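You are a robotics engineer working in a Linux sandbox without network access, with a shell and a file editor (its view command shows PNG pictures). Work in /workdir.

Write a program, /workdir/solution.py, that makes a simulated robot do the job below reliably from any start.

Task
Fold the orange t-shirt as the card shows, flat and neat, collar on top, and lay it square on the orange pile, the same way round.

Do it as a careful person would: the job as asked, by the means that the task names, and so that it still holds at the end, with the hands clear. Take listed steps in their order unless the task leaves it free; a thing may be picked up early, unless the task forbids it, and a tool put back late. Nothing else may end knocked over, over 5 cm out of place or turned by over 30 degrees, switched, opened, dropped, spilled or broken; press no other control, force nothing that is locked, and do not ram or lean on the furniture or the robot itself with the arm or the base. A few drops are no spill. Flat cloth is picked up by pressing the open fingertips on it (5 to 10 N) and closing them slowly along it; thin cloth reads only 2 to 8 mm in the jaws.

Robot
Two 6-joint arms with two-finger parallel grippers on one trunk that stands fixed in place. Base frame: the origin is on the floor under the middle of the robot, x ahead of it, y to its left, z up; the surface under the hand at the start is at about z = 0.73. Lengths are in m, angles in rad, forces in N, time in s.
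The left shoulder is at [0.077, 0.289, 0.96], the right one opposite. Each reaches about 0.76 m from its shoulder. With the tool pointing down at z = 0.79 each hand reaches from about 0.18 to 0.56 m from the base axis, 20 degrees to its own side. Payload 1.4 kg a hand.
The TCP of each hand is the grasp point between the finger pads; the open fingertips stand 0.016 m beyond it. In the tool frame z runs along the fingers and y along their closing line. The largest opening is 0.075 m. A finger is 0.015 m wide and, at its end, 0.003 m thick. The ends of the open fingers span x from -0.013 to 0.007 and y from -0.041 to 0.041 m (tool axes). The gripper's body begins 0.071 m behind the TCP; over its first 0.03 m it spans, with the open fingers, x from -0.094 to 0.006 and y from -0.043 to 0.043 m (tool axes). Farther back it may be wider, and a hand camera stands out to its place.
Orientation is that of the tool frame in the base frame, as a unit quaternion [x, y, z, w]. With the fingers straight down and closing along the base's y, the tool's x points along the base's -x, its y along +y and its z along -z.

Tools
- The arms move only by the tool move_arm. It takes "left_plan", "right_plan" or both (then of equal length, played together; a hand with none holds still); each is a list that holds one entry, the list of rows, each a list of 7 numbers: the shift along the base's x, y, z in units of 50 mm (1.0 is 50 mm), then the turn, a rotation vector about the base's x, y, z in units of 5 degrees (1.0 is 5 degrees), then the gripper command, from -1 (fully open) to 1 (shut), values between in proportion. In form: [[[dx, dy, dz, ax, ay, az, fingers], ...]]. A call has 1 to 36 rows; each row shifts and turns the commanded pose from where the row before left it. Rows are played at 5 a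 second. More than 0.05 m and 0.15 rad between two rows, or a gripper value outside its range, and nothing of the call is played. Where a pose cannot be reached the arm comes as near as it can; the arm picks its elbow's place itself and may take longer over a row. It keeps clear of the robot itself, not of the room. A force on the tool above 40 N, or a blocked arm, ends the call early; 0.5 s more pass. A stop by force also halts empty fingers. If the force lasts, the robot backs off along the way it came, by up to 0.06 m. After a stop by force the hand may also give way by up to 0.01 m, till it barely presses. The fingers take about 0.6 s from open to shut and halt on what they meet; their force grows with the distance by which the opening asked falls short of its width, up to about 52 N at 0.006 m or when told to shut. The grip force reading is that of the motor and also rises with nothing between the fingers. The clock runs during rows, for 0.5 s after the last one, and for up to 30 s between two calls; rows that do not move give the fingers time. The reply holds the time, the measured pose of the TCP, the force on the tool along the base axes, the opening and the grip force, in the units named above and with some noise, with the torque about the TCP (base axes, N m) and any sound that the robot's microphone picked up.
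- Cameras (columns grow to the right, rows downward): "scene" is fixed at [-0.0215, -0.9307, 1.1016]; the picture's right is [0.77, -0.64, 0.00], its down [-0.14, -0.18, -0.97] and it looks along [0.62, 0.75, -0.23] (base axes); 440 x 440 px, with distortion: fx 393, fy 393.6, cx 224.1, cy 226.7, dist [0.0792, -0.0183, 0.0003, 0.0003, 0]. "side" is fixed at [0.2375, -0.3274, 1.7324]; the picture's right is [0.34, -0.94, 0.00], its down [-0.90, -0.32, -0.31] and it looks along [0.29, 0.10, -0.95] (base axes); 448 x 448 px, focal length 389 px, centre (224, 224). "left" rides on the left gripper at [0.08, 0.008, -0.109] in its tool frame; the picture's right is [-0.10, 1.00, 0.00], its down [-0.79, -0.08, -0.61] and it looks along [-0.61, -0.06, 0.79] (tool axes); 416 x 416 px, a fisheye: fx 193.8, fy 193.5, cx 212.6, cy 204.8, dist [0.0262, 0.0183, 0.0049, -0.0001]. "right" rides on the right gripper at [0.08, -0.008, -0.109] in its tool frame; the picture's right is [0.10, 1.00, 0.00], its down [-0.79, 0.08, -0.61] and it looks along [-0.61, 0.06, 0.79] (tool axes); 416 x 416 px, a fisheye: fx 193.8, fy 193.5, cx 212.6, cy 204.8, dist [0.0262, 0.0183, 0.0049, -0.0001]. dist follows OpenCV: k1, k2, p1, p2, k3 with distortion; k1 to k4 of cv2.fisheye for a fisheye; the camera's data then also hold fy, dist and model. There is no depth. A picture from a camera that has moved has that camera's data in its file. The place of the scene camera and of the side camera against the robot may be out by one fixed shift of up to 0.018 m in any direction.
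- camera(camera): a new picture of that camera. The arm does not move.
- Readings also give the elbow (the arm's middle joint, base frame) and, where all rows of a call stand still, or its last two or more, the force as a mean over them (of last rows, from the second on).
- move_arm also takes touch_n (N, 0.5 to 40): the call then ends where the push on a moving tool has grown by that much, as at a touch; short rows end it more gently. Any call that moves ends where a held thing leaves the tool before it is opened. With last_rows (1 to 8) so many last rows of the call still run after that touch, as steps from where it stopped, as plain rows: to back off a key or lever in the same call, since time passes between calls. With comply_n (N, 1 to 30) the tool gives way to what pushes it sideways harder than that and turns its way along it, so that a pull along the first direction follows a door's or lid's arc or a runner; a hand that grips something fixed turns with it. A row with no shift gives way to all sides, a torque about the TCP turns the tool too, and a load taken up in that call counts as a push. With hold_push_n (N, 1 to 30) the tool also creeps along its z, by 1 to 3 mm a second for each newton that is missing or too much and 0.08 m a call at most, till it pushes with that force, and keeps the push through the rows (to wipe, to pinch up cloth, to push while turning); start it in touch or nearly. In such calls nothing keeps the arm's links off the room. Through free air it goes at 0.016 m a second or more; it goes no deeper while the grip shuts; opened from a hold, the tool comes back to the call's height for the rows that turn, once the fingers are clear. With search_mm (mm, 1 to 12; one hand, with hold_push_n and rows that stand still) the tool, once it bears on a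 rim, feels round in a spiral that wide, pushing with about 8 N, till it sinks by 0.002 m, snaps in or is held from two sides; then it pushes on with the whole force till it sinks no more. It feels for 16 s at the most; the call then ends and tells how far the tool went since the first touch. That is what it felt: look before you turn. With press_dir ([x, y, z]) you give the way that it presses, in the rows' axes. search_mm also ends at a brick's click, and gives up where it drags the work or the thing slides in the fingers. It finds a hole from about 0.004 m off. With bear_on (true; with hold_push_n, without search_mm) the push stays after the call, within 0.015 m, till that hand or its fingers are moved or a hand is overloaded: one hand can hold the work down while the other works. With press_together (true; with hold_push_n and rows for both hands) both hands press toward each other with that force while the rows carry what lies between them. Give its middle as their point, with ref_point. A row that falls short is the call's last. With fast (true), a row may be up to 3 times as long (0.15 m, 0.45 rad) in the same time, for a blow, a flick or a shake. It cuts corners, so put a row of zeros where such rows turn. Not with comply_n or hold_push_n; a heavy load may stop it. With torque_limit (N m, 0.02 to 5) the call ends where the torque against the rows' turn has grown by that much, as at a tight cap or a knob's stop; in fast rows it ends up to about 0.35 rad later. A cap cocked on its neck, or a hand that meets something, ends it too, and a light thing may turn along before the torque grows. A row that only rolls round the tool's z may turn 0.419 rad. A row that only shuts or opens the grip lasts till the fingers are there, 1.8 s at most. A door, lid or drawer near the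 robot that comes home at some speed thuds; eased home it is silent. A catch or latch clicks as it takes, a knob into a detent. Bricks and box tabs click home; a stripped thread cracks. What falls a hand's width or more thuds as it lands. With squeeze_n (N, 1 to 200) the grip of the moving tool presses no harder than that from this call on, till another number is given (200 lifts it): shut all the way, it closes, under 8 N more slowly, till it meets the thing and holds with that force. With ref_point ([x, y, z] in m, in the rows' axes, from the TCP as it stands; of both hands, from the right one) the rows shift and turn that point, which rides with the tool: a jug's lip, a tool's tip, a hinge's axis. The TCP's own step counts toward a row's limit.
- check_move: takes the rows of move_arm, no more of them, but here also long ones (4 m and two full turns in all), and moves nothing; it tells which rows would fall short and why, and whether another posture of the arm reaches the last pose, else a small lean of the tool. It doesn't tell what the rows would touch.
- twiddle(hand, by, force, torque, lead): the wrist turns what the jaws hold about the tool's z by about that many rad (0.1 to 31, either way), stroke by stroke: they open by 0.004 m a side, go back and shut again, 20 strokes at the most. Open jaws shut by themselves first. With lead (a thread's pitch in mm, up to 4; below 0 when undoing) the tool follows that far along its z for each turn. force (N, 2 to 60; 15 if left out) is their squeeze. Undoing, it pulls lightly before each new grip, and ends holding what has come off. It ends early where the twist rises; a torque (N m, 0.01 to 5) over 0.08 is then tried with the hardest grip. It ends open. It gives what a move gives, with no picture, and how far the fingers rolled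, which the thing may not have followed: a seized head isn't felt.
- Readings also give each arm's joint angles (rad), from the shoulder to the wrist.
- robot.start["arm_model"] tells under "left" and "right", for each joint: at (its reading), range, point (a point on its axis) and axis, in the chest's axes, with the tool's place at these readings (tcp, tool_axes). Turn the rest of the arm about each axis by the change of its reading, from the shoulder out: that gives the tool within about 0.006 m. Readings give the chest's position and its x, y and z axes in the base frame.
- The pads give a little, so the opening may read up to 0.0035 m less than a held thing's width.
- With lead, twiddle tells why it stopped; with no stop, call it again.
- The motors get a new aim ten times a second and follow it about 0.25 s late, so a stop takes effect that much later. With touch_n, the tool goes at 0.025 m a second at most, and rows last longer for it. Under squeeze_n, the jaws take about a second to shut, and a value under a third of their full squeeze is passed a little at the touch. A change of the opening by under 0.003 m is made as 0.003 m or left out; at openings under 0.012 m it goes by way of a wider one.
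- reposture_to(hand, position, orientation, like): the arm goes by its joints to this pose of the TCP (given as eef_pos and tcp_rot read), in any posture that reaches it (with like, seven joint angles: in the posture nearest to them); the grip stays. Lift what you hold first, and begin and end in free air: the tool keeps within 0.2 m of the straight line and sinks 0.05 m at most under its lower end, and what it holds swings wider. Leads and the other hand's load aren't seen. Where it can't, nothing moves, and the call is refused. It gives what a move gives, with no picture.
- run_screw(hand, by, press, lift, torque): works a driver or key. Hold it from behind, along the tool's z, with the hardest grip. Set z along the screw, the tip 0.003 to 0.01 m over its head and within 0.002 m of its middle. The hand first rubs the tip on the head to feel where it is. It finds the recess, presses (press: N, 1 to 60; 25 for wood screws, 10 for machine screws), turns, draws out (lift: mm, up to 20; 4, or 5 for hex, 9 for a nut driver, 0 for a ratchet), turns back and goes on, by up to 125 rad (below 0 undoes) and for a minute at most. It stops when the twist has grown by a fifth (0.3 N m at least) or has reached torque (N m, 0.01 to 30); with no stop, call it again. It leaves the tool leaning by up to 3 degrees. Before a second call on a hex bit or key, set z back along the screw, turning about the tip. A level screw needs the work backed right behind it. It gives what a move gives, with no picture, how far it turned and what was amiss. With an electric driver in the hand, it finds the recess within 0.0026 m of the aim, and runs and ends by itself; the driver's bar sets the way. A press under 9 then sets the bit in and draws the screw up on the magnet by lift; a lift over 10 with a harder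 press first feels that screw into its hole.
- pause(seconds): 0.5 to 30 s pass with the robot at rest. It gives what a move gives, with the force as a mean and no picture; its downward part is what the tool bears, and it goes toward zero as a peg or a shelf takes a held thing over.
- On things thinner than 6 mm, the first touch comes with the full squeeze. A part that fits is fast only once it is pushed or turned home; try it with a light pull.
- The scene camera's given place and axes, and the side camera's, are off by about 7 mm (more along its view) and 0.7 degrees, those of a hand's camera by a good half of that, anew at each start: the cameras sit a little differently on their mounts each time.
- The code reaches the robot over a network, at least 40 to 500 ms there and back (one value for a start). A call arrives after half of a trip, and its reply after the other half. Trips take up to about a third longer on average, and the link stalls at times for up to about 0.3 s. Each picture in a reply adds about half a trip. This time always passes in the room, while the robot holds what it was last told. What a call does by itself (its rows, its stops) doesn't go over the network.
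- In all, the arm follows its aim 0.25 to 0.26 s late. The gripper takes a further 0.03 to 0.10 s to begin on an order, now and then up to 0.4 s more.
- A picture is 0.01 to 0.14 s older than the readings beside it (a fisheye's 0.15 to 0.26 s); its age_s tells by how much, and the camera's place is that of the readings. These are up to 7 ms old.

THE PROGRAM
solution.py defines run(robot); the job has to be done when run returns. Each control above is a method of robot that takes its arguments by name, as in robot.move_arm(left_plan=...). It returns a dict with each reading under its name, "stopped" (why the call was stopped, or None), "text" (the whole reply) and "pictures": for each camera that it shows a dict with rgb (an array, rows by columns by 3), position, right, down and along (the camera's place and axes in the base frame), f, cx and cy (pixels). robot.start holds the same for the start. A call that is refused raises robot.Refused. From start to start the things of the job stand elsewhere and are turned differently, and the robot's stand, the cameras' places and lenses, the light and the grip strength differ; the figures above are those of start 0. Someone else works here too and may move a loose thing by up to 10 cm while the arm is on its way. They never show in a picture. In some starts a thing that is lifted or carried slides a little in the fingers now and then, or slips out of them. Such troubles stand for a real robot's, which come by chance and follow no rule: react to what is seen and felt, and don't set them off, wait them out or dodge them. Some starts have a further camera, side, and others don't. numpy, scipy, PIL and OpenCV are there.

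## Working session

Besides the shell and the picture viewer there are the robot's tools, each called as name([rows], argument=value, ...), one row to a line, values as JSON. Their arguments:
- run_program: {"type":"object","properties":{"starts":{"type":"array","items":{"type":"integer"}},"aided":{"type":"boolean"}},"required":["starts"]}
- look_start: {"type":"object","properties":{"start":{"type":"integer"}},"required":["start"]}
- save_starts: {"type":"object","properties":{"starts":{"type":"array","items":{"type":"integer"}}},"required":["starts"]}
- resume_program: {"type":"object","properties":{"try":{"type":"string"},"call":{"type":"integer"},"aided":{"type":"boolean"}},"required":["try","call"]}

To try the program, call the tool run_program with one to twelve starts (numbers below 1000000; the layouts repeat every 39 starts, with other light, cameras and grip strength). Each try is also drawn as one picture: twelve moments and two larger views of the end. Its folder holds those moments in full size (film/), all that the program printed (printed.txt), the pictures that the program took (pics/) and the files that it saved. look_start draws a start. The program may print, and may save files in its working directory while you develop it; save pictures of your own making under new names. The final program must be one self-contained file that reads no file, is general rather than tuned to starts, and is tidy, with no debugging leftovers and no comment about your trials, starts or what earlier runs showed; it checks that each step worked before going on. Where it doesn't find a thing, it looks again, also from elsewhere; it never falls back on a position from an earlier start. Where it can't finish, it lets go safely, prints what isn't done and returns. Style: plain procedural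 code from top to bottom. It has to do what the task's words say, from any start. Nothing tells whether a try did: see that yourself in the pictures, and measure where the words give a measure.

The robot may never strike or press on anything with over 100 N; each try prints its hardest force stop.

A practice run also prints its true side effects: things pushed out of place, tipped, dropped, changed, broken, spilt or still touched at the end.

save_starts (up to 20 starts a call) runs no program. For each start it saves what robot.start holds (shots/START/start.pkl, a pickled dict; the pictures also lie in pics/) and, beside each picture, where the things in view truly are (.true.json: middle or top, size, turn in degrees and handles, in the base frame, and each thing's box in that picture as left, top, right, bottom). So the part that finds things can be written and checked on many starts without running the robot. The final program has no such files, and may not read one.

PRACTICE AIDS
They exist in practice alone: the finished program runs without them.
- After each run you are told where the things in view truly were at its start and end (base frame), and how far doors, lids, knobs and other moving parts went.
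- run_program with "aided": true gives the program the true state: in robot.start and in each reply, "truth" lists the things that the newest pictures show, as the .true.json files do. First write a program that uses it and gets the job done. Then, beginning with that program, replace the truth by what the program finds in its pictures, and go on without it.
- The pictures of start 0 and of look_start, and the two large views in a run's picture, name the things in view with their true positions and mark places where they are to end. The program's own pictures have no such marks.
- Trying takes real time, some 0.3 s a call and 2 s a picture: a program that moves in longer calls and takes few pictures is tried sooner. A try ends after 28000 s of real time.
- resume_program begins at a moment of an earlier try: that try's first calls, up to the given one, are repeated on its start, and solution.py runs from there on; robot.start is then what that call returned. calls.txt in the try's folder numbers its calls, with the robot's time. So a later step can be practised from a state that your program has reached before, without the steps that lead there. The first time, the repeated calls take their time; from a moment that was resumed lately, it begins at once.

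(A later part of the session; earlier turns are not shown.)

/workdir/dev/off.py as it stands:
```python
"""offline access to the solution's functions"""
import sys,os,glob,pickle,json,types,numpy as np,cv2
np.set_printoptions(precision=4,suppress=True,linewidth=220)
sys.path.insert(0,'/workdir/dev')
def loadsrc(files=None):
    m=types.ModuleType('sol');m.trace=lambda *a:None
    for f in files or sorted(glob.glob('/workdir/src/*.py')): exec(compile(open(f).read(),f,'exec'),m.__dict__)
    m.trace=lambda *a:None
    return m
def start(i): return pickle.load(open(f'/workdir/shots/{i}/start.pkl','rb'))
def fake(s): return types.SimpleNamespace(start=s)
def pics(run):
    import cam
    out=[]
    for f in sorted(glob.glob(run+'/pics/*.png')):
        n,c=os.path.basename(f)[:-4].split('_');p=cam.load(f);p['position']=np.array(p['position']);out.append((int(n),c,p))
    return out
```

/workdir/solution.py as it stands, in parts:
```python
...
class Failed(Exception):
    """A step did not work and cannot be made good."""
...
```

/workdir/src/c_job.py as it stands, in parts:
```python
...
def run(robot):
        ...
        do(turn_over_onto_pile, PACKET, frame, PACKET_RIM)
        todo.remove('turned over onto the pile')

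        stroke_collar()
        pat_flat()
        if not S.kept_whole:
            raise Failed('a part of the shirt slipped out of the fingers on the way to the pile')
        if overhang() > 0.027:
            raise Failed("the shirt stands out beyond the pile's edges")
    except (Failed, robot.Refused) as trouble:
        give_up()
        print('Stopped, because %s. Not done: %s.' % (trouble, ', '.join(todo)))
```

run_program(starts=[36,621,34,35,521,586,608,597,615,588,595,620], aided=true)

```text
start 36: the program ran to its end; ended at 386 s after 193 calls; force stops 0; side effects: none; picture: runs/046_start36/film.png
truly, at the start (base frame, m): orange t-shirt middle [0.434, -0.1, 0.732], its own corners (two of the hem, then the upper outer ends) [[0.174, 0.082, 0.732], [0.174, -0.282, 0.733], [0.561, -0.375, 0.733], [0.561, 0.174, 0.733]], the middle of its top edge [0.658, -0.1, 0.732], 100% lying open; folded orange t-shirt middle [0.347, -0.508, 0.761], turned -67.0 degrees; folded orange t-shirt middle [0.345, -0.503, 0.74], turned -70.0 degrees; folding card middle [0.738, -0.529, 0.863], turned -89.0 degrees
truly, at the end (base frame, m): orange t-shirt middle [0.34, -0.478, 0.782], its own corners (two of the hem, then the upper outer ends) [[0.428, -0.385, 0.786], [0.437, -0.467, 0.781], [0.338, -0.418, 0.787], [0.381, -0.499, 0.784]], the middle of its top edge [0.445, -0.427, 0.777], 26% lying open; folded orange t-shirt middle [0.35, -0.473, 0.761], turned -65.0 degrees; folded orange t-shirt middle [0.347, -0.47, 0.74], turned -68.0 degrees; folding card middle [0.738, -0.529, 0.863], turned -89.0 degrees

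start 621: the program ran to its end; ended at 378 s after 195 calls; force stops 0; side effects: none; picture: runs/046_start621/film.png
truly, at the start (base frame, m): orange t-shirt middle [0.434, -0.1, 0.732], its own corners (two of the hem, then the upper outer ends) [[0.174, 0.082, 0.732], [0.174, -0.282, 0.733], [0.561, -0.375, 0.733], [0.561, 0.174, 0.733]], the middle of its top edge [0.658, -0.1, 0.732], 100% lying open; folded orange t-shirt middle [0.347, -0.508, 0.761], turned -67.0 degrees; folded orange t-shirt middle [0.345, -0.503, 0.74], turned -70.0 degrees; folding card middle [0.738, -0.529, 0.863], turned -89.0 degrees
truly, at the end (base frame, m): orange t-shirt middle [0.332, -0.479, 0.783], its own corners (two of the hem, then the upper outer ends) [[0.424, -0.4, 0.785], [0.44, -0.464, 0.778], [0.327, -0.423, 0.792], [0.365, -0.499, 0.778]], the middle of its top edge [0.435, -0.424, 0.785], 26% lying open; folded orange t-shirt middle [0.348, -0.474, 0.761], turned -65.0 degrees; folded orange t-shirt middle [0.345, -0.472, 0.74], turned -67.0 degrees; folding card middle [0.738, -0.529, 0.863], turned -89.0 degrees

start 34: the program ran to its end; ended at 327 s after 193 calls; force stops 0; side effects: none; picture: runs/046_start34/film.png
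truly, at the start (base frame, m): orange t-shirt middle [0.484, -0.1, 0.732], its own corners (two of the hem, then the upper outer ends) [[0.224, 0.082, 0.732], [0.224, -0.282, 0.733], [0.611, -0.375, 0.733], [0.611, 0.174, 0.733]], the middle of its top edge [0.708, -0.1, 0.732], 100% lying open; folded orange t-shirt middle [0.377, -0.469, 0.761], turned -90.0 degrees; folded orange t-shirt middle [0.374, -0.466, 0.74], turned -92.0 degrees; small brown beer bottle middle [0.43, 0.453, 0.8], turned -10.0 degrees; small green beer bottle middle [0.517, 0.453, 0.8], turned 60.0 degrees
truly, at the end (base frame, m): orange t-shirt middle [0.362, -0.445, 0.782], its own corners (two of the hem, then the upper outer ends) [[0.465, -0.374, 0.781], [0.461, -0.459, 0.784], [0.38, -0.381, 0.785], [0.407, -0.479, 0.786]], the middle of its top edge [0.479, -0.421, 0.775], 27% lying open; folded orange t-shirt middle [0.375, -0.449, 0.761], turned -80.0 degrees; folded orange t-shirt middle [0.375, -0.44, 0.74], turned -82.0 degrees; small brown beer bottle middle [0.43, 0.453, 0.8], turned -10.0 degrees; small green beer bottle middle [0.517, 0.453, 0.8], turned 60.0 degrees; small brown beer bottle middle [0.43, 0.539, 0.8], turned -50.0 degrees; caddy floor middle [0.31, 0.535, 0.759], turned -90.0 degrees; small green beer bottle middle [0.517, 0.539, 0.8], turned 20.0 degrees; folding card middle [0.769, -0.516, 0.863], turned -93.0 degrees

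start 35: the program ran to its end; ended at 292 s after 170 calls; force stops 0; side effects: none; picture: runs/046_start35/film.png
truly, at the start (base frame, m): orange t-shirt middle [0.434, 0.0, 0.732], its own corners (two of the hem, then the upper outer ends) [[0.174, 0.182, 0.732], [0.174, -0.182, 0.733], [0.561, -0.275, 0.733], [0.561, 0.274, 0.733]], the middle of its top edge [0.658, 0.0, 0.732], 100% lying open; folded orange t-shirt middle [0.311, -0.364, 0.761], turned -90.0 degrees; folded orange t-shirt middle [0.308, -0.361, 0.74], turned -93.0 degrees
truly, at the end (base frame, m): orange t-shirt middle [0.3, -0.368, 0.781], its own corners (two of the hem, then the upper outer ends) [[0.412, -0.323, 0.78], [0.397, -0.427, 0.782], [0.324, -0.31, 0.785], [0.325, -0.412, 0.78]], the middle of its top edge [0.415, -0.363, 0.779], 27% lying open; folded orange t-shirt middle [0.311, -0.364, 0.761], turned -90.0 degrees; folded orange t-shirt middle [0.308, -0.361, 0.74], turned -93.0 degrees; small brown beer bottle middle [0.38, 0.553, 0.8], turned -10.0 degrees; small green beer bottle middle [0.467, 0.553, 0.8], turned 60.0 degrees

start 521: the program ran to its end; ended at 306 s after 174 calls; force stops 0; side effects: none; picture: runs/046_start521/film.png
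truly, at the start (base frame, m): orange t-shirt middle [0.434, 0.0, 0.732], its own corners (two of the hem, then the upper outer ends) [[0.174, 0.182, 0.732], [0.174, -0.182, 0.733], [0.561, -0.275, 0.733], [0.561, 0.274, 0.733]], the middle of its top edge [0.658, 0.0, 0.732], 100% lying open; folded orange t-shirt middle [0.33, -0.386, 0.761], turned -75.0 degrees; folded orange t-shirt middle [0.329, -0.377, 0.74], turned -77.0 degrees; small brown beer bottle middle [0.38, 0.553, 0.8], turned -10.0 degrees; small green beer bottle middle [0.467, 0.553, 0.8], turned 60.0 degrees
truly, at the end (base frame, m): orange t-shirt middle [0.314, -0.39, 0.781], its own corners (two of the hem, then the upper outer ends) [[0.395, -0.328, 0.781], [0.422, -0.39, 0.779], [0.329, -0.331, 0.786], [0.35, -0.42, 0.78]], the middle of its top edge [0.436, -0.362, 0.773], 28% lying open; folded orange t-shirt middle [0.33, -0.386, 0.761], turned -75.0 degrees; folded orange t-shirt middle [0.329, -0.377, 0.74], turned -77.0 degrees; small brown beer bottle middle [0.38, 0.553, 0.8], turned -10.0 degrees; small green beer bottle middle [0.467, 0.553, 0.8], turned 60.0 degrees; folding card middle [0.72, -0.42, 0.863], turned -91.0 degrees

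start 586: the program ran to its end; ended at 303 s after 172 calls; force stops 0; side effects: none; picture: runs/046_start586/film.png
truly, at the start (base frame, m): orange t-shirt middle [0.434, -0.05, 0.732], its own corners (two of the hem, then the upper outer ends) [[0.174, 0.132, 0.732], [0.174, -0.232, 0.733], [0.561, -0.325, 0.733], [0.561, 0.224, 0.733]], the middle of its top edge [0.658, -0.05, 0.732], 100% lying open; folded orange t-shirt middle [0.351, -0.454, 0.761], turned -69.0 degrees; folded orange t-shirt middle [0.349, -0.448, 0.74], turned -71.0 degrees; small brown beer bottle middle [0.38, 0.503, 0.8], turned -10.0 degrees
truly, at the end (base frame, m): orange t-shirt middle [0.331, -0.463, 0.782], its own corners (two of the hem, then the upper outer ends) [[0.414, -0.388, 0.785], [0.434, -0.447, 0.783], [0.342, -0.397, 0.791], [0.378, -0.498, 0.781]], the middle of its top edge [0.439, -0.408, 0.773], 27% lying open; folded orange t-shirt middle [0.353, -0.453, 0.761], turned -69.0 degrees; folded orange t-shirt middle [0.35, -0.447, 0.74], turned -71.0 degrees; small brown beer bottle middle [0.38, 0.503, 0.8], turned -10.0 degrees; small green beer bottle middle [0.467, 0.503, 0.8], turned 60.0 degrees; folding card middle [0.703, -0.483, 0.863], turned -91.0 degrees; small brown beer bottle middle [0.38, 0.589, 0.8], turned -50.0 degrees; small green beer bottle middle [0.467, 0.589, 0.8], turned 20.0 degrees

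start 608: the program ran to its end; ended at 414 s after 198 calls; force stops 0; side effects: none; picture: runs/046_start608/film.png
truly, at the start (base frame, m): orange t-shirt middle [0.484, -0.1, 0.732], its own corners (two of the hem, then the upper outer ends) [[0.224, 0.082, 0.732], [0.224, -0.282, 0.733], [0.611, -0.375, 0.733], [0.611, 0.174, 0.733]], the middle of its top edge [0.708, -0.1, 0.732], 100% lying open; folded orange t-shirt middle [0.367, -0.486, 0.761], turned -98.0 degrees; folded orange t-shirt middle [0.364, -0.489, 0.74], turned -100.0 degrees; small brown beer bottle middle [0.43, 0.453, 0.8], turned -10.0 degrees; small green beer bottle middle [0.517, 0.453, 0.8], turned 60.0 degrees
truly, at the end (base frame, m): orange t-shirt middle [0.366, -0.453, 0.782], its own corners (two of the hem, then the upper outer ends) [[0.473, -0.413, 0.783], [0.475, -0.473, 0.781], [0.394, -0.392, 0.787], [0.395, -0.482, 0.78]], the middle of its top edge [0.479, -0.434, 0.784], 26% lying open; folded orange t-shirt middle [0.363, -0.457, 0.761], turned -83.0 degrees; folded orange t-shirt middle [0.363, -0.449, 0.74], turned -86.0 degrees; small brown beer bottle middle [0.43, 0.453, 0.8], turned -10.0 degrees; small green beer bottle middle [0.517, 0.453, 0.8], turned 60.0 degrees; small brown beer bottle middle [0.43, 0.539, 0.8], turned -50.0 degrees; caddy floor middle [0.31, 0.535, 0.759], turned -90.0 degrees; small green beer bottle middle [0.517, 0.539, 0.8], turned 20.0 degrees; folding card middle [0.768, -0.531, 0.863], turned -93.0 degrees

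start 597: the program ran to its end; ended at 379 s after 171 calls; force stops 0; side effects: none; picture: runs/046_start597/film.png
truly, at the start (base frame, m): orange t-shirt middle [0.434, 0.0, 0.732], its own corners (two of the hem, then the upper outer ends) [[0.174, 0.182, 0.732], [0.174, -0.182, 0.733], [0.561, -0.275, 0.733], [0.561, 0.274, 0.733]], the middle of its top edge [0.658, 0.0, 0.732], 100% lying open; folded orange t-shirt middle [0.317, -0.372, 0.761], turned -89.0 degrees; folded orange t-shirt middle [0.314, -0.369, 0.74], turned -91.0 degrees
truly, at the end (base frame, m): orange t-shirt middle [0.297, -0.381, 0.782], its own corners (two of the hem, then the upper outer ends) [[0.397, -0.353, 0.781], [0.398, -0.395, 0.778], [0.322, -0.314, 0.785], [0.329, -0.431, 0.78]], the middle of its top edge [0.418, -0.37, 0.779], 26% lying open; folded orange t-shirt middle [0.317, -0.372, 0.761], turned -89.0 degrees; folded orange t-shirt middle [0.314, -0.369, 0.74], turned -91.0 degrees; small brown beer bottle middle [0.38, 0.553, 0.8], turned -10.0 degrees; small green beer bottle middle [0.467, 0.553, 0.8], turned 60.0 degrees; folding card middle [0.721, -0.423, 0.863], turned -93.0 degrees

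start 615: the program ran to its end; ended at 359 s after 180 calls; force stops 0; side effects: none; picture: runs/046_start615/film.png
truly, at the start (base frame, m): orange t-shirt middle [0.434, -0.05, 0.732], its own corners (two of the hem, then the upper outer ends) [[0.174, 0.132, 0.732], [0.174, -0.232, 0.733], [0.561, -0.325, 0.733], [0.561, 0.224, 0.733]], the middle of its top edge [0.658, -0.05, 0.732], 100% lying open; folded orange t-shirt middle [0.302, -0.434, 0.761], turned -91.0 degrees; folded orange t-shirt middle [0.299, -0.433, 0.74], turned -94.0 degrees
truly, at the end (base frame, m): orange t-shirt middle [0.285, -0.433, 0.782], its own corners (two of the hem, then the upper outer ends) [[0.402, -0.391, 0.782], [0.397, -0.458, 0.782], [0.303, -0.374, 0.788], [0.293, -0.456, 0.777]], the middle of its top edge [0.395, -0.42, 0.78], 26% lying open; folded orange t-shirt middle [0.302, -0.434, 0.761], turned -91.0 degrees; folded orange t-shirt middle [0.299, -0.433, 0.74], turned -94.0 degrees

start 588: the program ran to its end; ended at 330 s after 177 calls; force stops 0; side effects: none; picture: runs/046_start588/film.png
truly, at the start (base frame, m): orange t-shirt middle [0.484, 0.1, 0.732], its own corners (two of the hem, then the upper outer ends) [[0.224, 0.282, 0.732], [0.224, -0.082, 0.733], [0.611, -0.175, 0.733], [0.611, 0.374, 0.733]], the middle of its top edge [0.708, 0.1, 0.732], 100% lying open; folded orange t-shirt middle [0.372, -0.257, 0.761], turned -95.0 degrees; folded orange t-shirt middle [0.369, -0.258, 0.74], turned -98.0 degrees; small brown beer bottle middle [0.43, 0.653, 0.8], turned -10.0 degrees
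truly, at the end (base frame, m): orange t-shirt middle [0.353, -0.256, 0.781], its own corners (two of the hem, then the upper outer ends) [[0.468, -0.226, 0.781], [0.471, -0.281, 0.781], [0.387, -0.195, 0.785], [0.376, -0.315, 0.781]], the middle of its top edge [0.467, -0.249, 0.785], 27% lying open; folded orange t-shirt middle [0.374, -0.257, 0.761], turned -96.0 degrees; folded orange t-shirt middle [0.371, -0.259, 0.74], turned -98.0 degrees; folding card middle [0.757, -0.318, 0.863], turned -89.0 degrees

start 595: the program ran to its end; ended at 346 s after 190 calls; force stops 0; side effects: none; picture: runs/046_start595/film.png
truly, at the start (base frame, m): orange t-shirt middle [0.484, -0.1, 0.732], its own corners (two of the hem, then the upper outer ends) [[0.224, 0.082, 0.732], [0.224, -0.282, 0.733], [0.611, -0.375, 0.733], [0.611, 0.174, 0.733]], the middle of its top edge [0.708, -0.1, 0.732], 100% lying open; folded orange t-shirt middle [0.381, -0.475, 0.761], turned -82.0 degrees; folded orange t-shirt middle [0.381, -0.466, 0.74], turned -85.0 degrees
truly, at the end (base frame, m): orange t-shirt middle [0.366, -0.451, 0.782], its own corners (two of the hem, then the upper outer ends) [[0.452, -0.378, 0.781], [0.465, -0.477, 0.782], [0.383, -0.386, 0.786], [0.42, -0.477, 0.781]], the middle of its top edge [0.481, -0.41, 0.773], 28% lying open; folded orange t-shirt middle [0.379, -0.447, 0.761], turned -71.0 degrees; folded orange t-shirt middle [0.377, -0.439, 0.74], turned -74.0 degrees; small brown beer bottle middle [0.43, 0.453, 0.8], turned -10.0 degrees; small green beer bottle middle [0.517, 0.453, 0.8], turned 60.0 degrees; small brown beer bottle middle [0.43, 0.539, 0.8], turned -50.0 degrees; caddy floor middle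 [0.31, 0.535, 0.759], turned -90.0 degrees; folding card middle [0.76, -0.518, 0.863], turned -91.0 degrees; small green beer bottle middle [0.517, 0.539, 0.8], turned 20.0 degrees

start 620: the program ran to its end; ended at 312 s after 170 calls; force stops 0; side effects: none; picture: runs/046_start620/film.png
truly, at the start (base frame, m): orange t-shirt middle [0.434, 0.0, 0.732], its own corners (two of the hem, then the upper outer ends) [[0.174, 0.182, 0.732], [0.174, -0.182, 0.733], [0.561, -0.275, 0.733], [0.561, 0.274, 0.733]], the middle of its top edge [0.658, 0.0, 0.732], 100% lying open; folded orange t-shirt middle [0.311, -0.364, 0.761], turned -90.0 degrees; folded orange t-shirt middle [0.308, -0.361, 0.74], turned -93.0 degrees; small brown beer bottle middle [0.38, 0.553, 0.8], turned -10.0 degrees
truly, at the end (base frame, m): orange t-shirt middle [0.297, -0.37, 0.782], its own corners (two of the hem, then the upper outer ends) [[0.416, -0.34, 0.789], [0.405, -0.392, 0.778], [0.331, -0.317, 0.785], [0.322, -0.418, 0.782]], the middle of its top edge [0.412, -0.366, 0.788], 26% lying open; folded orange t-shirt middle [0.311, -0.364, 0.761], turned -90.0 degrees; folded orange t-shirt middle [0.308, -0.361, 0.74], turned -93.0 degrees; small brown beer bottle middle [0.38, 0.553, 0.8], turned -10.0 degrees; small green beer bottle middle [0.467, 0.553, 0.8], turned 60.0 degrees
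```

```bash
cd /workdir; cat src/*.py > solution.py; cat dev/fin.py | cut -c1-260; python3 dev/fin.py 046 end2; cat runs/046_start*/printed.txt; grep -h -E "^(MID|AGAIN|STOP|OVERHANG)" runs/046_start*/log.txt | tr '\n' ';'
```

```text
"""fin.py RUN [snap]: final corners in the pile's frame, sorted: fold left/right, far left/right"""
import sys;sys.path.insert(0,'/workdir/dev')
from tl import *
def quad(t,fr):
    C=np.array(local(fr,t['corners'],0.771));return [C[np.argmax(C[:,0]*a+C[:,1]*b)] for a,b in((-1,1),(-1,-1),(1,1),(1,-1))]
if __name__=='__main__':
  for run in sys.argv[1].split(','):
    for d in order.runs(run):
        n=int(d.split('start')[1]);T=load(d);tp=truths.pile(n)[0];p0=np.r_[tp['centre'][:2],np.radians(tp['yaw']+90)]
        log=open(d+'/log.txt').read();w=re.findall(r"PINCH turn_over_onto_pile \['(.*)', '(.*)'\]",log)
        for k in sys.argv[2:] or ['end2']:
            t=T.get(k)
            if not t: print(n,var(d),'-');continue
            fr=t.get('pile',p0);q=quad(t,fr);nk=local(fr,t['neck'],0.771)[0];own=np.array(local(fr,t['own_corners'],0.771))
            print('%3d %-5s fold u %4d %4d v %4d %4d | far u %4d %4d v %4d %4d | neck %4d %3d %3d | top %2d | hem u %4d %4d z %3d | yaw %3d'%(n,k,q[0][0],q[1][0],q[0][1],q[1][1],q[2][0],q[3][0],q[2][1],q[3][1],*nk,round(t['top_z']*1000-771),own[0,0],own[1,0],o
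597 end2  fold u -115 -127 v   78 -107 | far u   87   86 v   94 -105 | neck  101   0   8 | top 34 | hem u   80   81 z   7 | yaw   1 7.7 7.7 A0 S0 
521 end2  fold u -109 -123 v  109 -108 | far u   96  101 v   97  -99 | neck  109  -4   2 | top 32 | hem u   78   88 z   8 | yaw  14 7.3 6.7 A0 S0 
595 end2  fold u -110 -126 v  104  -96 | far u   91   88 v  103 -111 | neck  108   2   2 | top 29 | hem u   91   72 z  10 | yaw   8 6.6 8.5 A0 S0 
588 end2  fold u -131 -119 v   91 -108 | far u   94  105 v   95  -97 | neck   92  18  14 | top 27 | hem u   90   99 z  10 | yaw  -5 8.0 7.6 A0 S0 
586 end2  fold u -122 -137 v   99  -97 | far u   89   90 v   98  -93 | neck   96  11   2 | top 26 | hem u   80   78 z  10 | yaw  21 8.3 6.9 A0 S0 
608 end2  fold u  -90 -115 v  110  -88 | far u  118  104 v   99 -101 | neck  118   9  13 | top 27 | hem u  115  109 z   9 | yaw  -8 7.6 7.6 A0 S0 
615 end2  fold u -129 -115 v   90 -100 | far u   94  112 v  107  -92 | neck   93  16   9 | top 31 | hem u   99   95 z   6 | yaw  -1 7.3 7.6 A0 S0 
 34 end2  fold u -115 -123 v  106  -94 | far u   98  103 v  105  -86 | neck  107  10   4 | top 31 | hem u  102   83 z  10 | yaw   0 7.6 7.3 A0 S1 
 35 end2  fold u -118 -117 v   86 -113 | far u  105  105 v   96 -103 | neck  104   1   8 | top 30 | hem u  101   86 z   9 | yaw   0 8.0 8.0 A0 S0 
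620 end2  fold u -108 -127 v   94 -105 | far u  109   91 v   81 -110 | neck  101  -2  17 | top 30 | hem u  105   94 z   7 | yaw   0 7.3 8.1 A0 S0 
 36 end2  fold u -110 -117 v  100  -99 | far u  109  104 v   95  -88 | neck  106   2   6 | top 32 | hem u  108   81 z  10 | yaw  23 7.6 7.6 A0 S0 
621 end2  fold u -108 -129 v  109  -99 | far u   91   87 v  104 -100 | neck  100   9  14 | top 30 | hem u  100   88 z   7 | yaw  23 8.2 7.9 A0 S2 
STOP 245.2 stopped in row 4 (left hand): the held thing left the tool; the commanded pose is now the measured one;MID mid0 -0.0070 0.0018;OVERHANG 0.0140;MID mid0 0.0060 -0.0003;OVERHANG 0.0140;MID mid0 0.0030 -0.0023;OVERHANG 0.0135;MID mid0 0.0050 0.0004;OVERHANG 0.0135;MID mid0 -0.0020 -0.0067;OVERHANG 0.0175;MID mid0 -0.0050 0.0123;MID mid1 -0.0030 0.0013;OVERHANG 0.0175;MID mid0 0.0010 -0.0053;OVERHANG 0.0140;MID mid0 0.0040 -0.0009;OVERHANG 0.0175;MID mid0 -0.0070 0.0082;OVERHANG 0.0215;MID mid0 -0.0100 0.0114;MID mid1 -0.0040 -0.0006;OVERHANG 0.0095;MID mid0 0.0020 -0.0078;OVERHANG 0.0135;STOP 195.5 stopped in row 4 (right hand): the held thing left the tool; the commanded pose is now the measured one;STOP 290.6 stopped in row 4 (left hand): the held thing left the tool; the commanded pose is now the measured one;MID mid0 -0.0020 -0.0087;OVERHANG 0.0135;
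```

```bash
cd /workdir; python3 dev/replay.py 046 36:0.35,-0.473,-65 621:0.348,-0.474,-65 34:0.375,-0.449,-80 35:0.311,-0.364,-90 521:0.33,-0.386,-75 586:0.353,-0.453,-69 608:0.363,-0.457,-83 597:0.317,-0.372,-89 615:0.302,-0.434,-91 588:0.374,-0.257,-96 595:0.379,-0.447,-71 620:0.311,-0.364,-90
```

```text
(no output)
```

View /tmp/a.png

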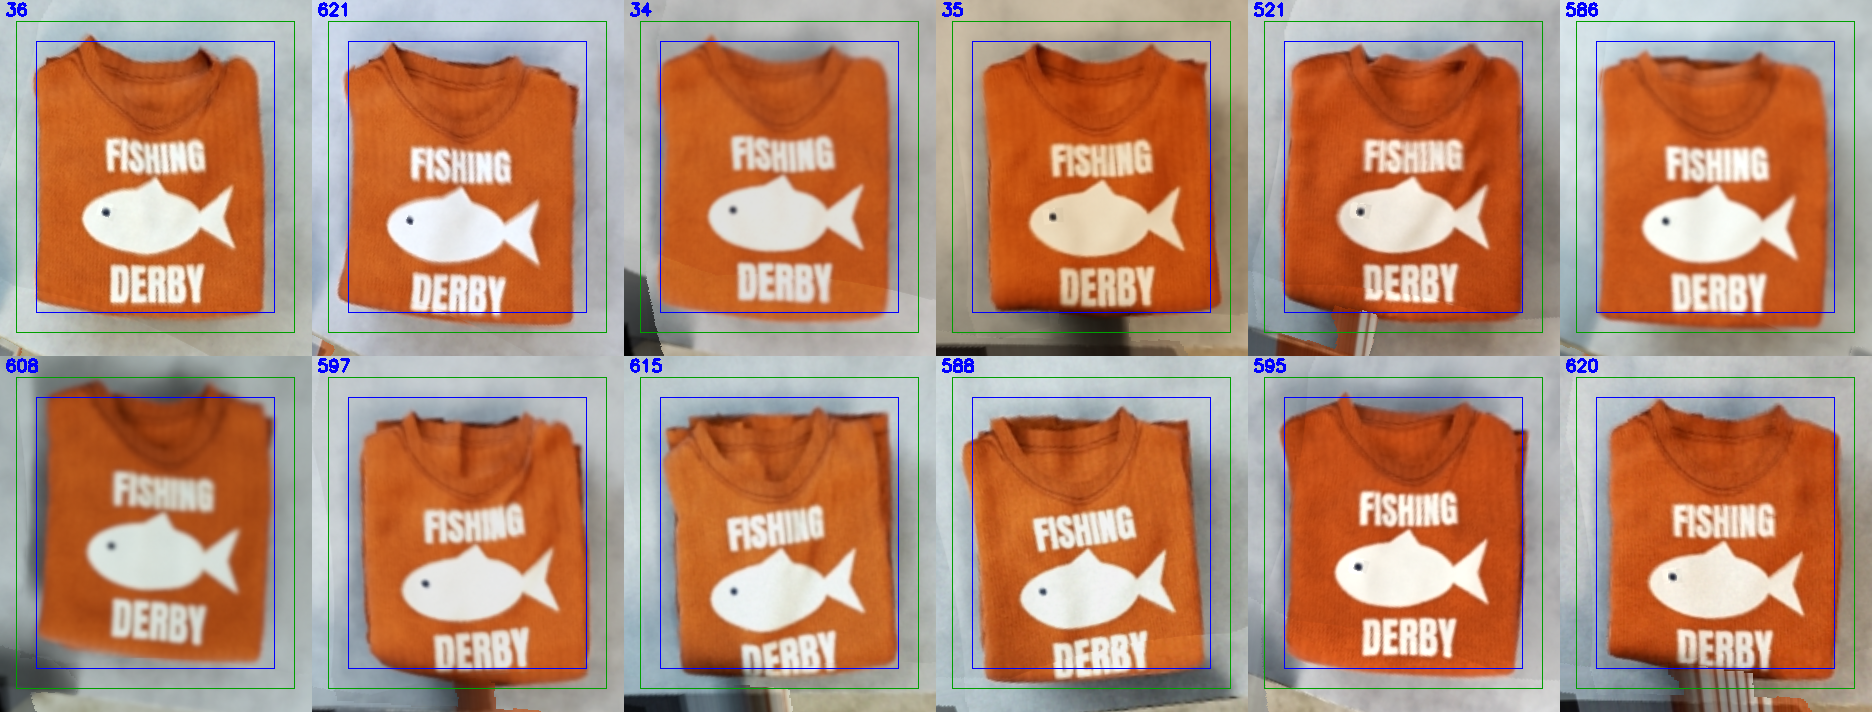

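```bash
cd /workdir; python3 dev/fin.py 046 mid0 mid1 rel str end2 | grep -v ' -$' | cut -c1-125; grep -h "   pile" runs/046_start608/log.txt | tail -8; grep -h "^PILE" runs/046_start608/log.txt
```

```text
597 mid0  fold u -115 -125 v   76 -107 | far u   44   56 v   86  -96 | neck   32  -1  30 | top 48 | hem u   55   57 z  13 | y
597 rel   fold u -115 -125 v   77 -108 | far u   81   87 v   89 -103 | neck  100  -2  12 | top 47 | hem u   80   81 z   7 | y
597 str   fold u -115 -125 v   77 -108 | far u   83   87 v   91 -103 | neck  100  -1  11 | top 49 | hem u   80   81 z   7 | y
597 end2  fold u -115 -127 v   78 -107 | far u   87   86 v   94 -105 | neck  101   0   8 | top 34 | hem u   80   81 z   7 | y
521 mid0  fold u -111 -122 v  103 -108 | far u   50   58 v   98  -97 | neck   28  -3  28 | top 52 | hem u   55   59 z   8 | y
521 rel   fold u -111 -122 v  103 -108 | far u   94  100 v   97  -93 | neck  107  -7   8 | top 46 | hem u   77   87 z  10 | y
521 str   fold u -111 -122 v  103 -108 | far u   94  101 v   97  -95 | neck  107  -6   2 | top 40 | hem u   77   87 z  10 | y
521 end2  fold u -109 -123 v  109 -108 | far u   96  101 v   97  -99 | neck  109  -4   2 | top 32 | hem u   78   88 z   8 | y
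595 mid0  fold u -107 -126 v  104  -97 | far u   50   53 v   91 -110 | neck   35   2  35 | top 55 | hem u   51   50 z   7 | y
595 rel   fold u -106 -126 v  105  -97 | far u   94   88 v   94 -110 | neck  108   2   2 | top 41 | hem u   91   71 z  10 | y
595 str   fold u -106 -126 v  105  -97 | far u   95   88 v   94 -110 | neck  109   1   2 | top 36 | hem u   91   71 z  10 | y
595 end2  fold u -110 -126 v  104  -96 | far u   91   88 v  103 -111 | neck  108   2   2 | top 29 | hem u   91   72 z  10 | y
588 mid0  fold u -111 -109 v   97 -103 | far u   57   59 v   92  -94 | neck   40   5  29 | top 65 | hem u   51   44 z   8 | y
588 mid1  fold u -130 -119 v   91 -109 | far u   41   48 v   94  -95 | neck   27   5  27 | top 64 | hem u   37   32 z   9 | y
588 rel   fold u -130 -120 v   91 -109 | far u   94  104 v   93  -92 | neck   94  16  15 | top 39 | hem u   89   98 z  10 | y
588 str   fold u -130 -120 v   91 -109 | far u   94  104 v   94  -94 | neck   94  16  14 | top 37 | hem u   89   98 z  10 | y
588 end2  fold u -131 -119 v   91 -108 | far u   94  105 v   95  -97 | neck   92  18  14 | top 27 | hem u   90   99 z  10 | y
586 mid0  fold u -117 -135 v   98  -99 | far u   49   52 v   86  -92 | neck   31   8  34 | top 49 | hem u   54   61 z  10 | y
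586 rel   fold u -117 -135 v   99  -99 | far u   90   90 v   78  -90 | neck  101  11  14 | top 49 | hem u   83   77 z  10 | y
586 str   fold u -117 -135 v   99  -99 | far u   91   90 v   92  -90 | neck   96  10   5 | top 38 | hem u   84   78 z  10 | y
586 end2  fold u -122 -137 v   99  -97 | far u   89   90 v   98  -93 | neck   96  11   2 | top 26 | hem u   80   78 z  10 | y
608 mid0  fold u  -99 -115 v  104  -96 | far u   41   63 v   97  -87 | neck   30   4  41 | top 66 | hem u   45   46 z   8 | y
608 rel   fold u  -99 -114 v  104  -95 | far u  101  103 v   96  -95 | neck  112  15  14 | top 44 | hem u  109  106 z  10 | y
608 str   fold u  -89 -114 v  110  -89 | far u  121  104 v   94  -97 | neck  116  10  13 | top 34 | hem u  114  108 z  10 | y
608 end2  fold u  -90 -115 v  110  -88 | far u  118  104 v   99 -101 | neck  118   9  13 | top 27 | hem u  115  109 z   9 | y
615 mid0  fold u -108 -104 v   95  -92 | far u   56   60 v   89  -99 | neck   35   9  34 | top 65 | hem u   47   47 z   9 | y
615 mid1  fold u -125 -113 v   91 -101 | far u   41   51 v   93  -95 | neck   23   9  31 | top 63 | hem u   31   36 z   5 | y
615 rel   fold u -125 -114 v   91 -101 | far u   92  110 v  105  -86 | neck   90  15  11 | top 46 | hem u   99   95 z   5 | y
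615 str   fold u -126 -113 v   90 -101 | far u   92  111 v  105  -87 | neck   92  17  11 | top 38 | hem u   99   95 z   5 | y
615 end2  fold u -129 -115 v   90 -100 | far u   94  112 v  107  -92 | neck   93  16   9 | top 31 | hem u   99   95 z   6 | y
 34 mid0  fold u -115 -119 v  104  -96 | far u   53   65 v   91  -89 | neck   38   4  33 | top 61 | hem u   48   57 z  11 | y
 34 rel   fold u -116 -122 v  104  -96 | far u   86   97 v  109  -82 | neck  105  15  10 | top 43 | hem u   98   82 z  14 | y
 34 str   fold u -115 -120 v  106  -96 | far u   95   98 v  106  -85 | neck  108  11   5 | top 39 | hem u  101   82 z  13 | y
 34 end2  fold u -115 -123 v  106  -94 | far u   98  103 v  105  -86 | neck  107  10   4 | top 31 | hem u  102   83 z  10 | y
 35 mid0  fold u -118 -115 v   85 -115 | far u   67   60 v   89  -99 | neck   35   0  34 | top 57 | hem u   50   50 z   8 | y
 35 rel   fold u -120 -116 v   86 -115 | far u  104  106 v   96 -100 | neck  103  -1  10 | top 48 | hem u  102   85 z   9 | y
 35 str   fold u -120 -116 v   86 -115 | far u  104  106 v   96 -101 | neck  103   0   8 | top 37 | hem u  102   85 z   9 | y
 35 end2  fold u -118 -117 v   86 -113 | far u  105  105 v   96 -103 | neck  104   1   8 | top 30 | hem u  101   86 z   9 | y
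620 mid0  fold u -106 -125 v   94 -105 | far u   42   52 v   94 -101 | neck   30  -2  32 | top 62 | hem u   38   56 z  10 | y
620 rel   fold u -108 -126 v   94 -106 | far u  108   89 v   81 -108 | neck  101  -3  21 | top 47 | hem u  104   94 z   8 | y
620 str   fold u -108 -126 v   94 -106 | far u  108   89 v   81 -108 | neck  101  -3  20 | top 43 | hem u  104   94 z   8 | y
620 end2  fold u -108 -127 v   94 -105 | far u  109   91 v   81 -110 | neck  101  -2  17 | top 30 | hem u  105   94 z   7 | y
 36 mid0  fold u -109 -116 v   99 -102 | far u   60   59 v  100  -88 | neck   38   2  37 | top 67 | hem u   49   55 z  10 | y
 36 rel   fold u -109 -116 v   99 -102 | far u  107   91 v   95  -94 | neck  104   2   7 | top 48 | hem u  107   81 z  11 | y
 36 str   fold u -109 -115 v   99 -101 | far u  107  105 v   95  -81 | neck  104   2   7 | top 47 | hem u  107   81 z  10 | y
 36 end2  fold u -110 -117 v  100  -99 | far u  109  104 v   95  -88 | neck  106   2   6 | top 32 | hem u  108   81 z  10 | y
621 mid0  fold u -105 -124 v  109 -101 | far u   57   46 v   94 -101 | neck   33   9  35 | top 63 | hem u   54   53 z  11 | y
621 rel   fold u -105 -125 v  110 -101 | far u  106   84 v   82  -99 | neck  100   9  18 | top 45 | hem u  100   87 z   8 | y
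621 str   fold u -105 -125 v  110 -101 | far u   92   84 v  100  -99 | neck  101   9  14 | top 37 | hem u  100   87 z   7 | y
621 end2  fold u -108 -129 v  109  -99 | far u   91   87 v  104 -100 | neck  100   9  14 | top 30 | hem u  100   88 z   7 | y
   pile half [0.363, -0.457, 0.761] -83.0
   pile round [0.363, -0.457, 0.761] -83.0
   pile round [0.363, -0.457, 0.761] -83.0
   pile carry0 [0.363, -0.457, 0.761] -83.0
   pile mid0 [0.363, -0.457, 0.761] -83.0
   pile rel [0.363, -0.457, 0.761] -83.0
   pile str [0.363, -0.457, 0.761] -83.0
   pile end2 [0.363, -0.457, 0.761] -83.0
PILE [ 0.3632 -0.4943 -0.1736]
PILE [ 0.366  -0.4917 -0.1646]
PILE [ 0.3672 -0.4819 -0.0466]
PILE [ 0.3651 -0.4705  0.0467]
PILE [ 0.3631 -0.4626  0.0919]
PILE [ 0.3627 -0.4627  0.095 ]
```

```bash
cd /workdir; python3 - <<'E'
p='src/c_job.py';s=open(p).read()
s=s.replace('''raise Failed("the shirt stands out beyond the pile's edges")''','''raise Failed('cloth stands out beyond the place where the pile was seen')''')
open(p,'w').write(s)
E
cat src/*.py > solution.py; awk 'length>120' solution.py; python3 -m pyflakes solution.py 2>&1 | head; python3 dev/mock.py 36 3 2>&1 | grep -E "time|Stopped|Error"; cp solution.py final_v4.py; rm -rf src_047; cp -r src src_047; diff final_v3.py final_v4.py
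```

```text
python3.13: No module named pyflakes
  time 387 calls 146
  time 348 calls 128
833a834,838
> def leaning(tip, options):
>     """The first of these (lean, yaw) of the left hand that leaves it room at a place, or else the best of them."""
>     return max((facing('left', *option) for option in options), key=lambda R: min(room('left', tip, R), 0.02))
> 
> 
837,838c842
<     return max((facing('left', lean, np.degrees(S.pile[2]) + yaw) for _, lean, yaw in options),
<                key=lambda R: min(room('left', tip, R), 0.02))
---
>     return leaning(tip, [(lean, np.degrees(S.pile[2]) + yaw) for _, lean, yaw in options])
851,852c855,857
<     """Where the left hand cannot reach the pile's far left corner, draw that corner a little toward it."""
<     corner = 0.07, GRIP + 0.006
---
>     """Where the left hand cannot reach along the pile's left side, draw the pile a little toward it.
> 
>     Drawn by its far corner, the pile turns that corner nearer; one that is turned already is drawn straight across."""
856c861,863
<         if left_reaches(*corner, LAY_HEIGHT) or spare < 0.005 or abs(S.pile[2] - home[2]) > PILE_TURN:
---
>         near_end = room('left', point(S.pile, -0.13, GRIP, 0.99), facing('left', 88, -10)) > 0.003
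>         far_end = left_reaches(0.07, GRIP + 0.006, LAY_HEIGHT)
>         if (near_end and far_end) or spare < 0.005 or abs(S.pile[2] - home[2]) > PILE_TURN:
858,859c865,868
<         start = placed(S.pile, corner)
<         end = start + min(0.028, spare + 0.004) * unit(S.base['left'][:2] - start)
---
>         press = 0.07 if S.pile[2] < 0.25 else 0.025, GRIP + 0.006
>         start = placed(S.pile, press)
>         way = unit(S.base['left'][:2] - start) if S.pile[2] < 0.25 else np.array([0, 1])
>         end = start + min(0.028, spare + 0.004) * way
861c870
<         slide(S.pile, corner, [(*end, S.pile[2])], {'right': (corner, tool(-45))}, PILE_TOP)
---
>         slide(S.pile, press, [(*end, S.pile[2])], {'right': (press, tool(-45))}, PILE_TOP)
902c911
<     if abs(fold - shoulders - 2 * HALF_LENGTH) > 0.025:
---
>     if abs(fold - shoulders - 2 * HALF_LENGTH) > 0.04:
984c993,996
<         left = stretched if t > 0.5 else facing('left', 60, min(heading, 90 * t - 10 - 0.3 * heading))
---
>         tips = {hand: point(S.pile, *place(s, min(t, last) if hand == 'left' else t)) + [0, leftward, higher]
>                 for hand, s in SIDE.items()}
>         yaw = min(heading, 90 * t - 10 - 0.3 * heading)
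>         left = stretched if t > 0.5 else leaning(tips['left'], [(lean, yaw) for lean in range(60, 91, 3)])
986,987c998
<         return {'left': (point(S.pile, *place(1, min(t, last))) + [0, leftward, higher], left, 0, 0),
<                 'right': (point(S.pile, *place(-1, t)) + [0, leftward, higher], right, 0, 0)}
---
>         return {'left': (tips['left'], left, 0, 0), 'right': (tips['right'], right, 0, 0)}
1024,1026c1035,1036
<     # On a pile that is turned to the left, the fingers lie across the packet's thick edge and have to sweep higher.
<     rises = np.interp(S.pile[2], [0.19, 0.3], [0, 1]) * np.array([0.018, 0.005])
<     let_go(direction(S.pile, 1, 0), 0.05, grip.pleat - 0.01, rises=rises)
---
>     # The left fingers lie nearly level and have to sweep higher, or they drag the packet's thick edge along.
>     let_go(direction(S.pile, 1, 0), 0.05, grip.pleat - 0.01, rises=(0.016, 0.005))
1125c1135
<             raise Failed("the shirt stands out beyond the pile's edges")
---
>             raise Failed('cloth stands out beyond the place where the pile was seen')
```

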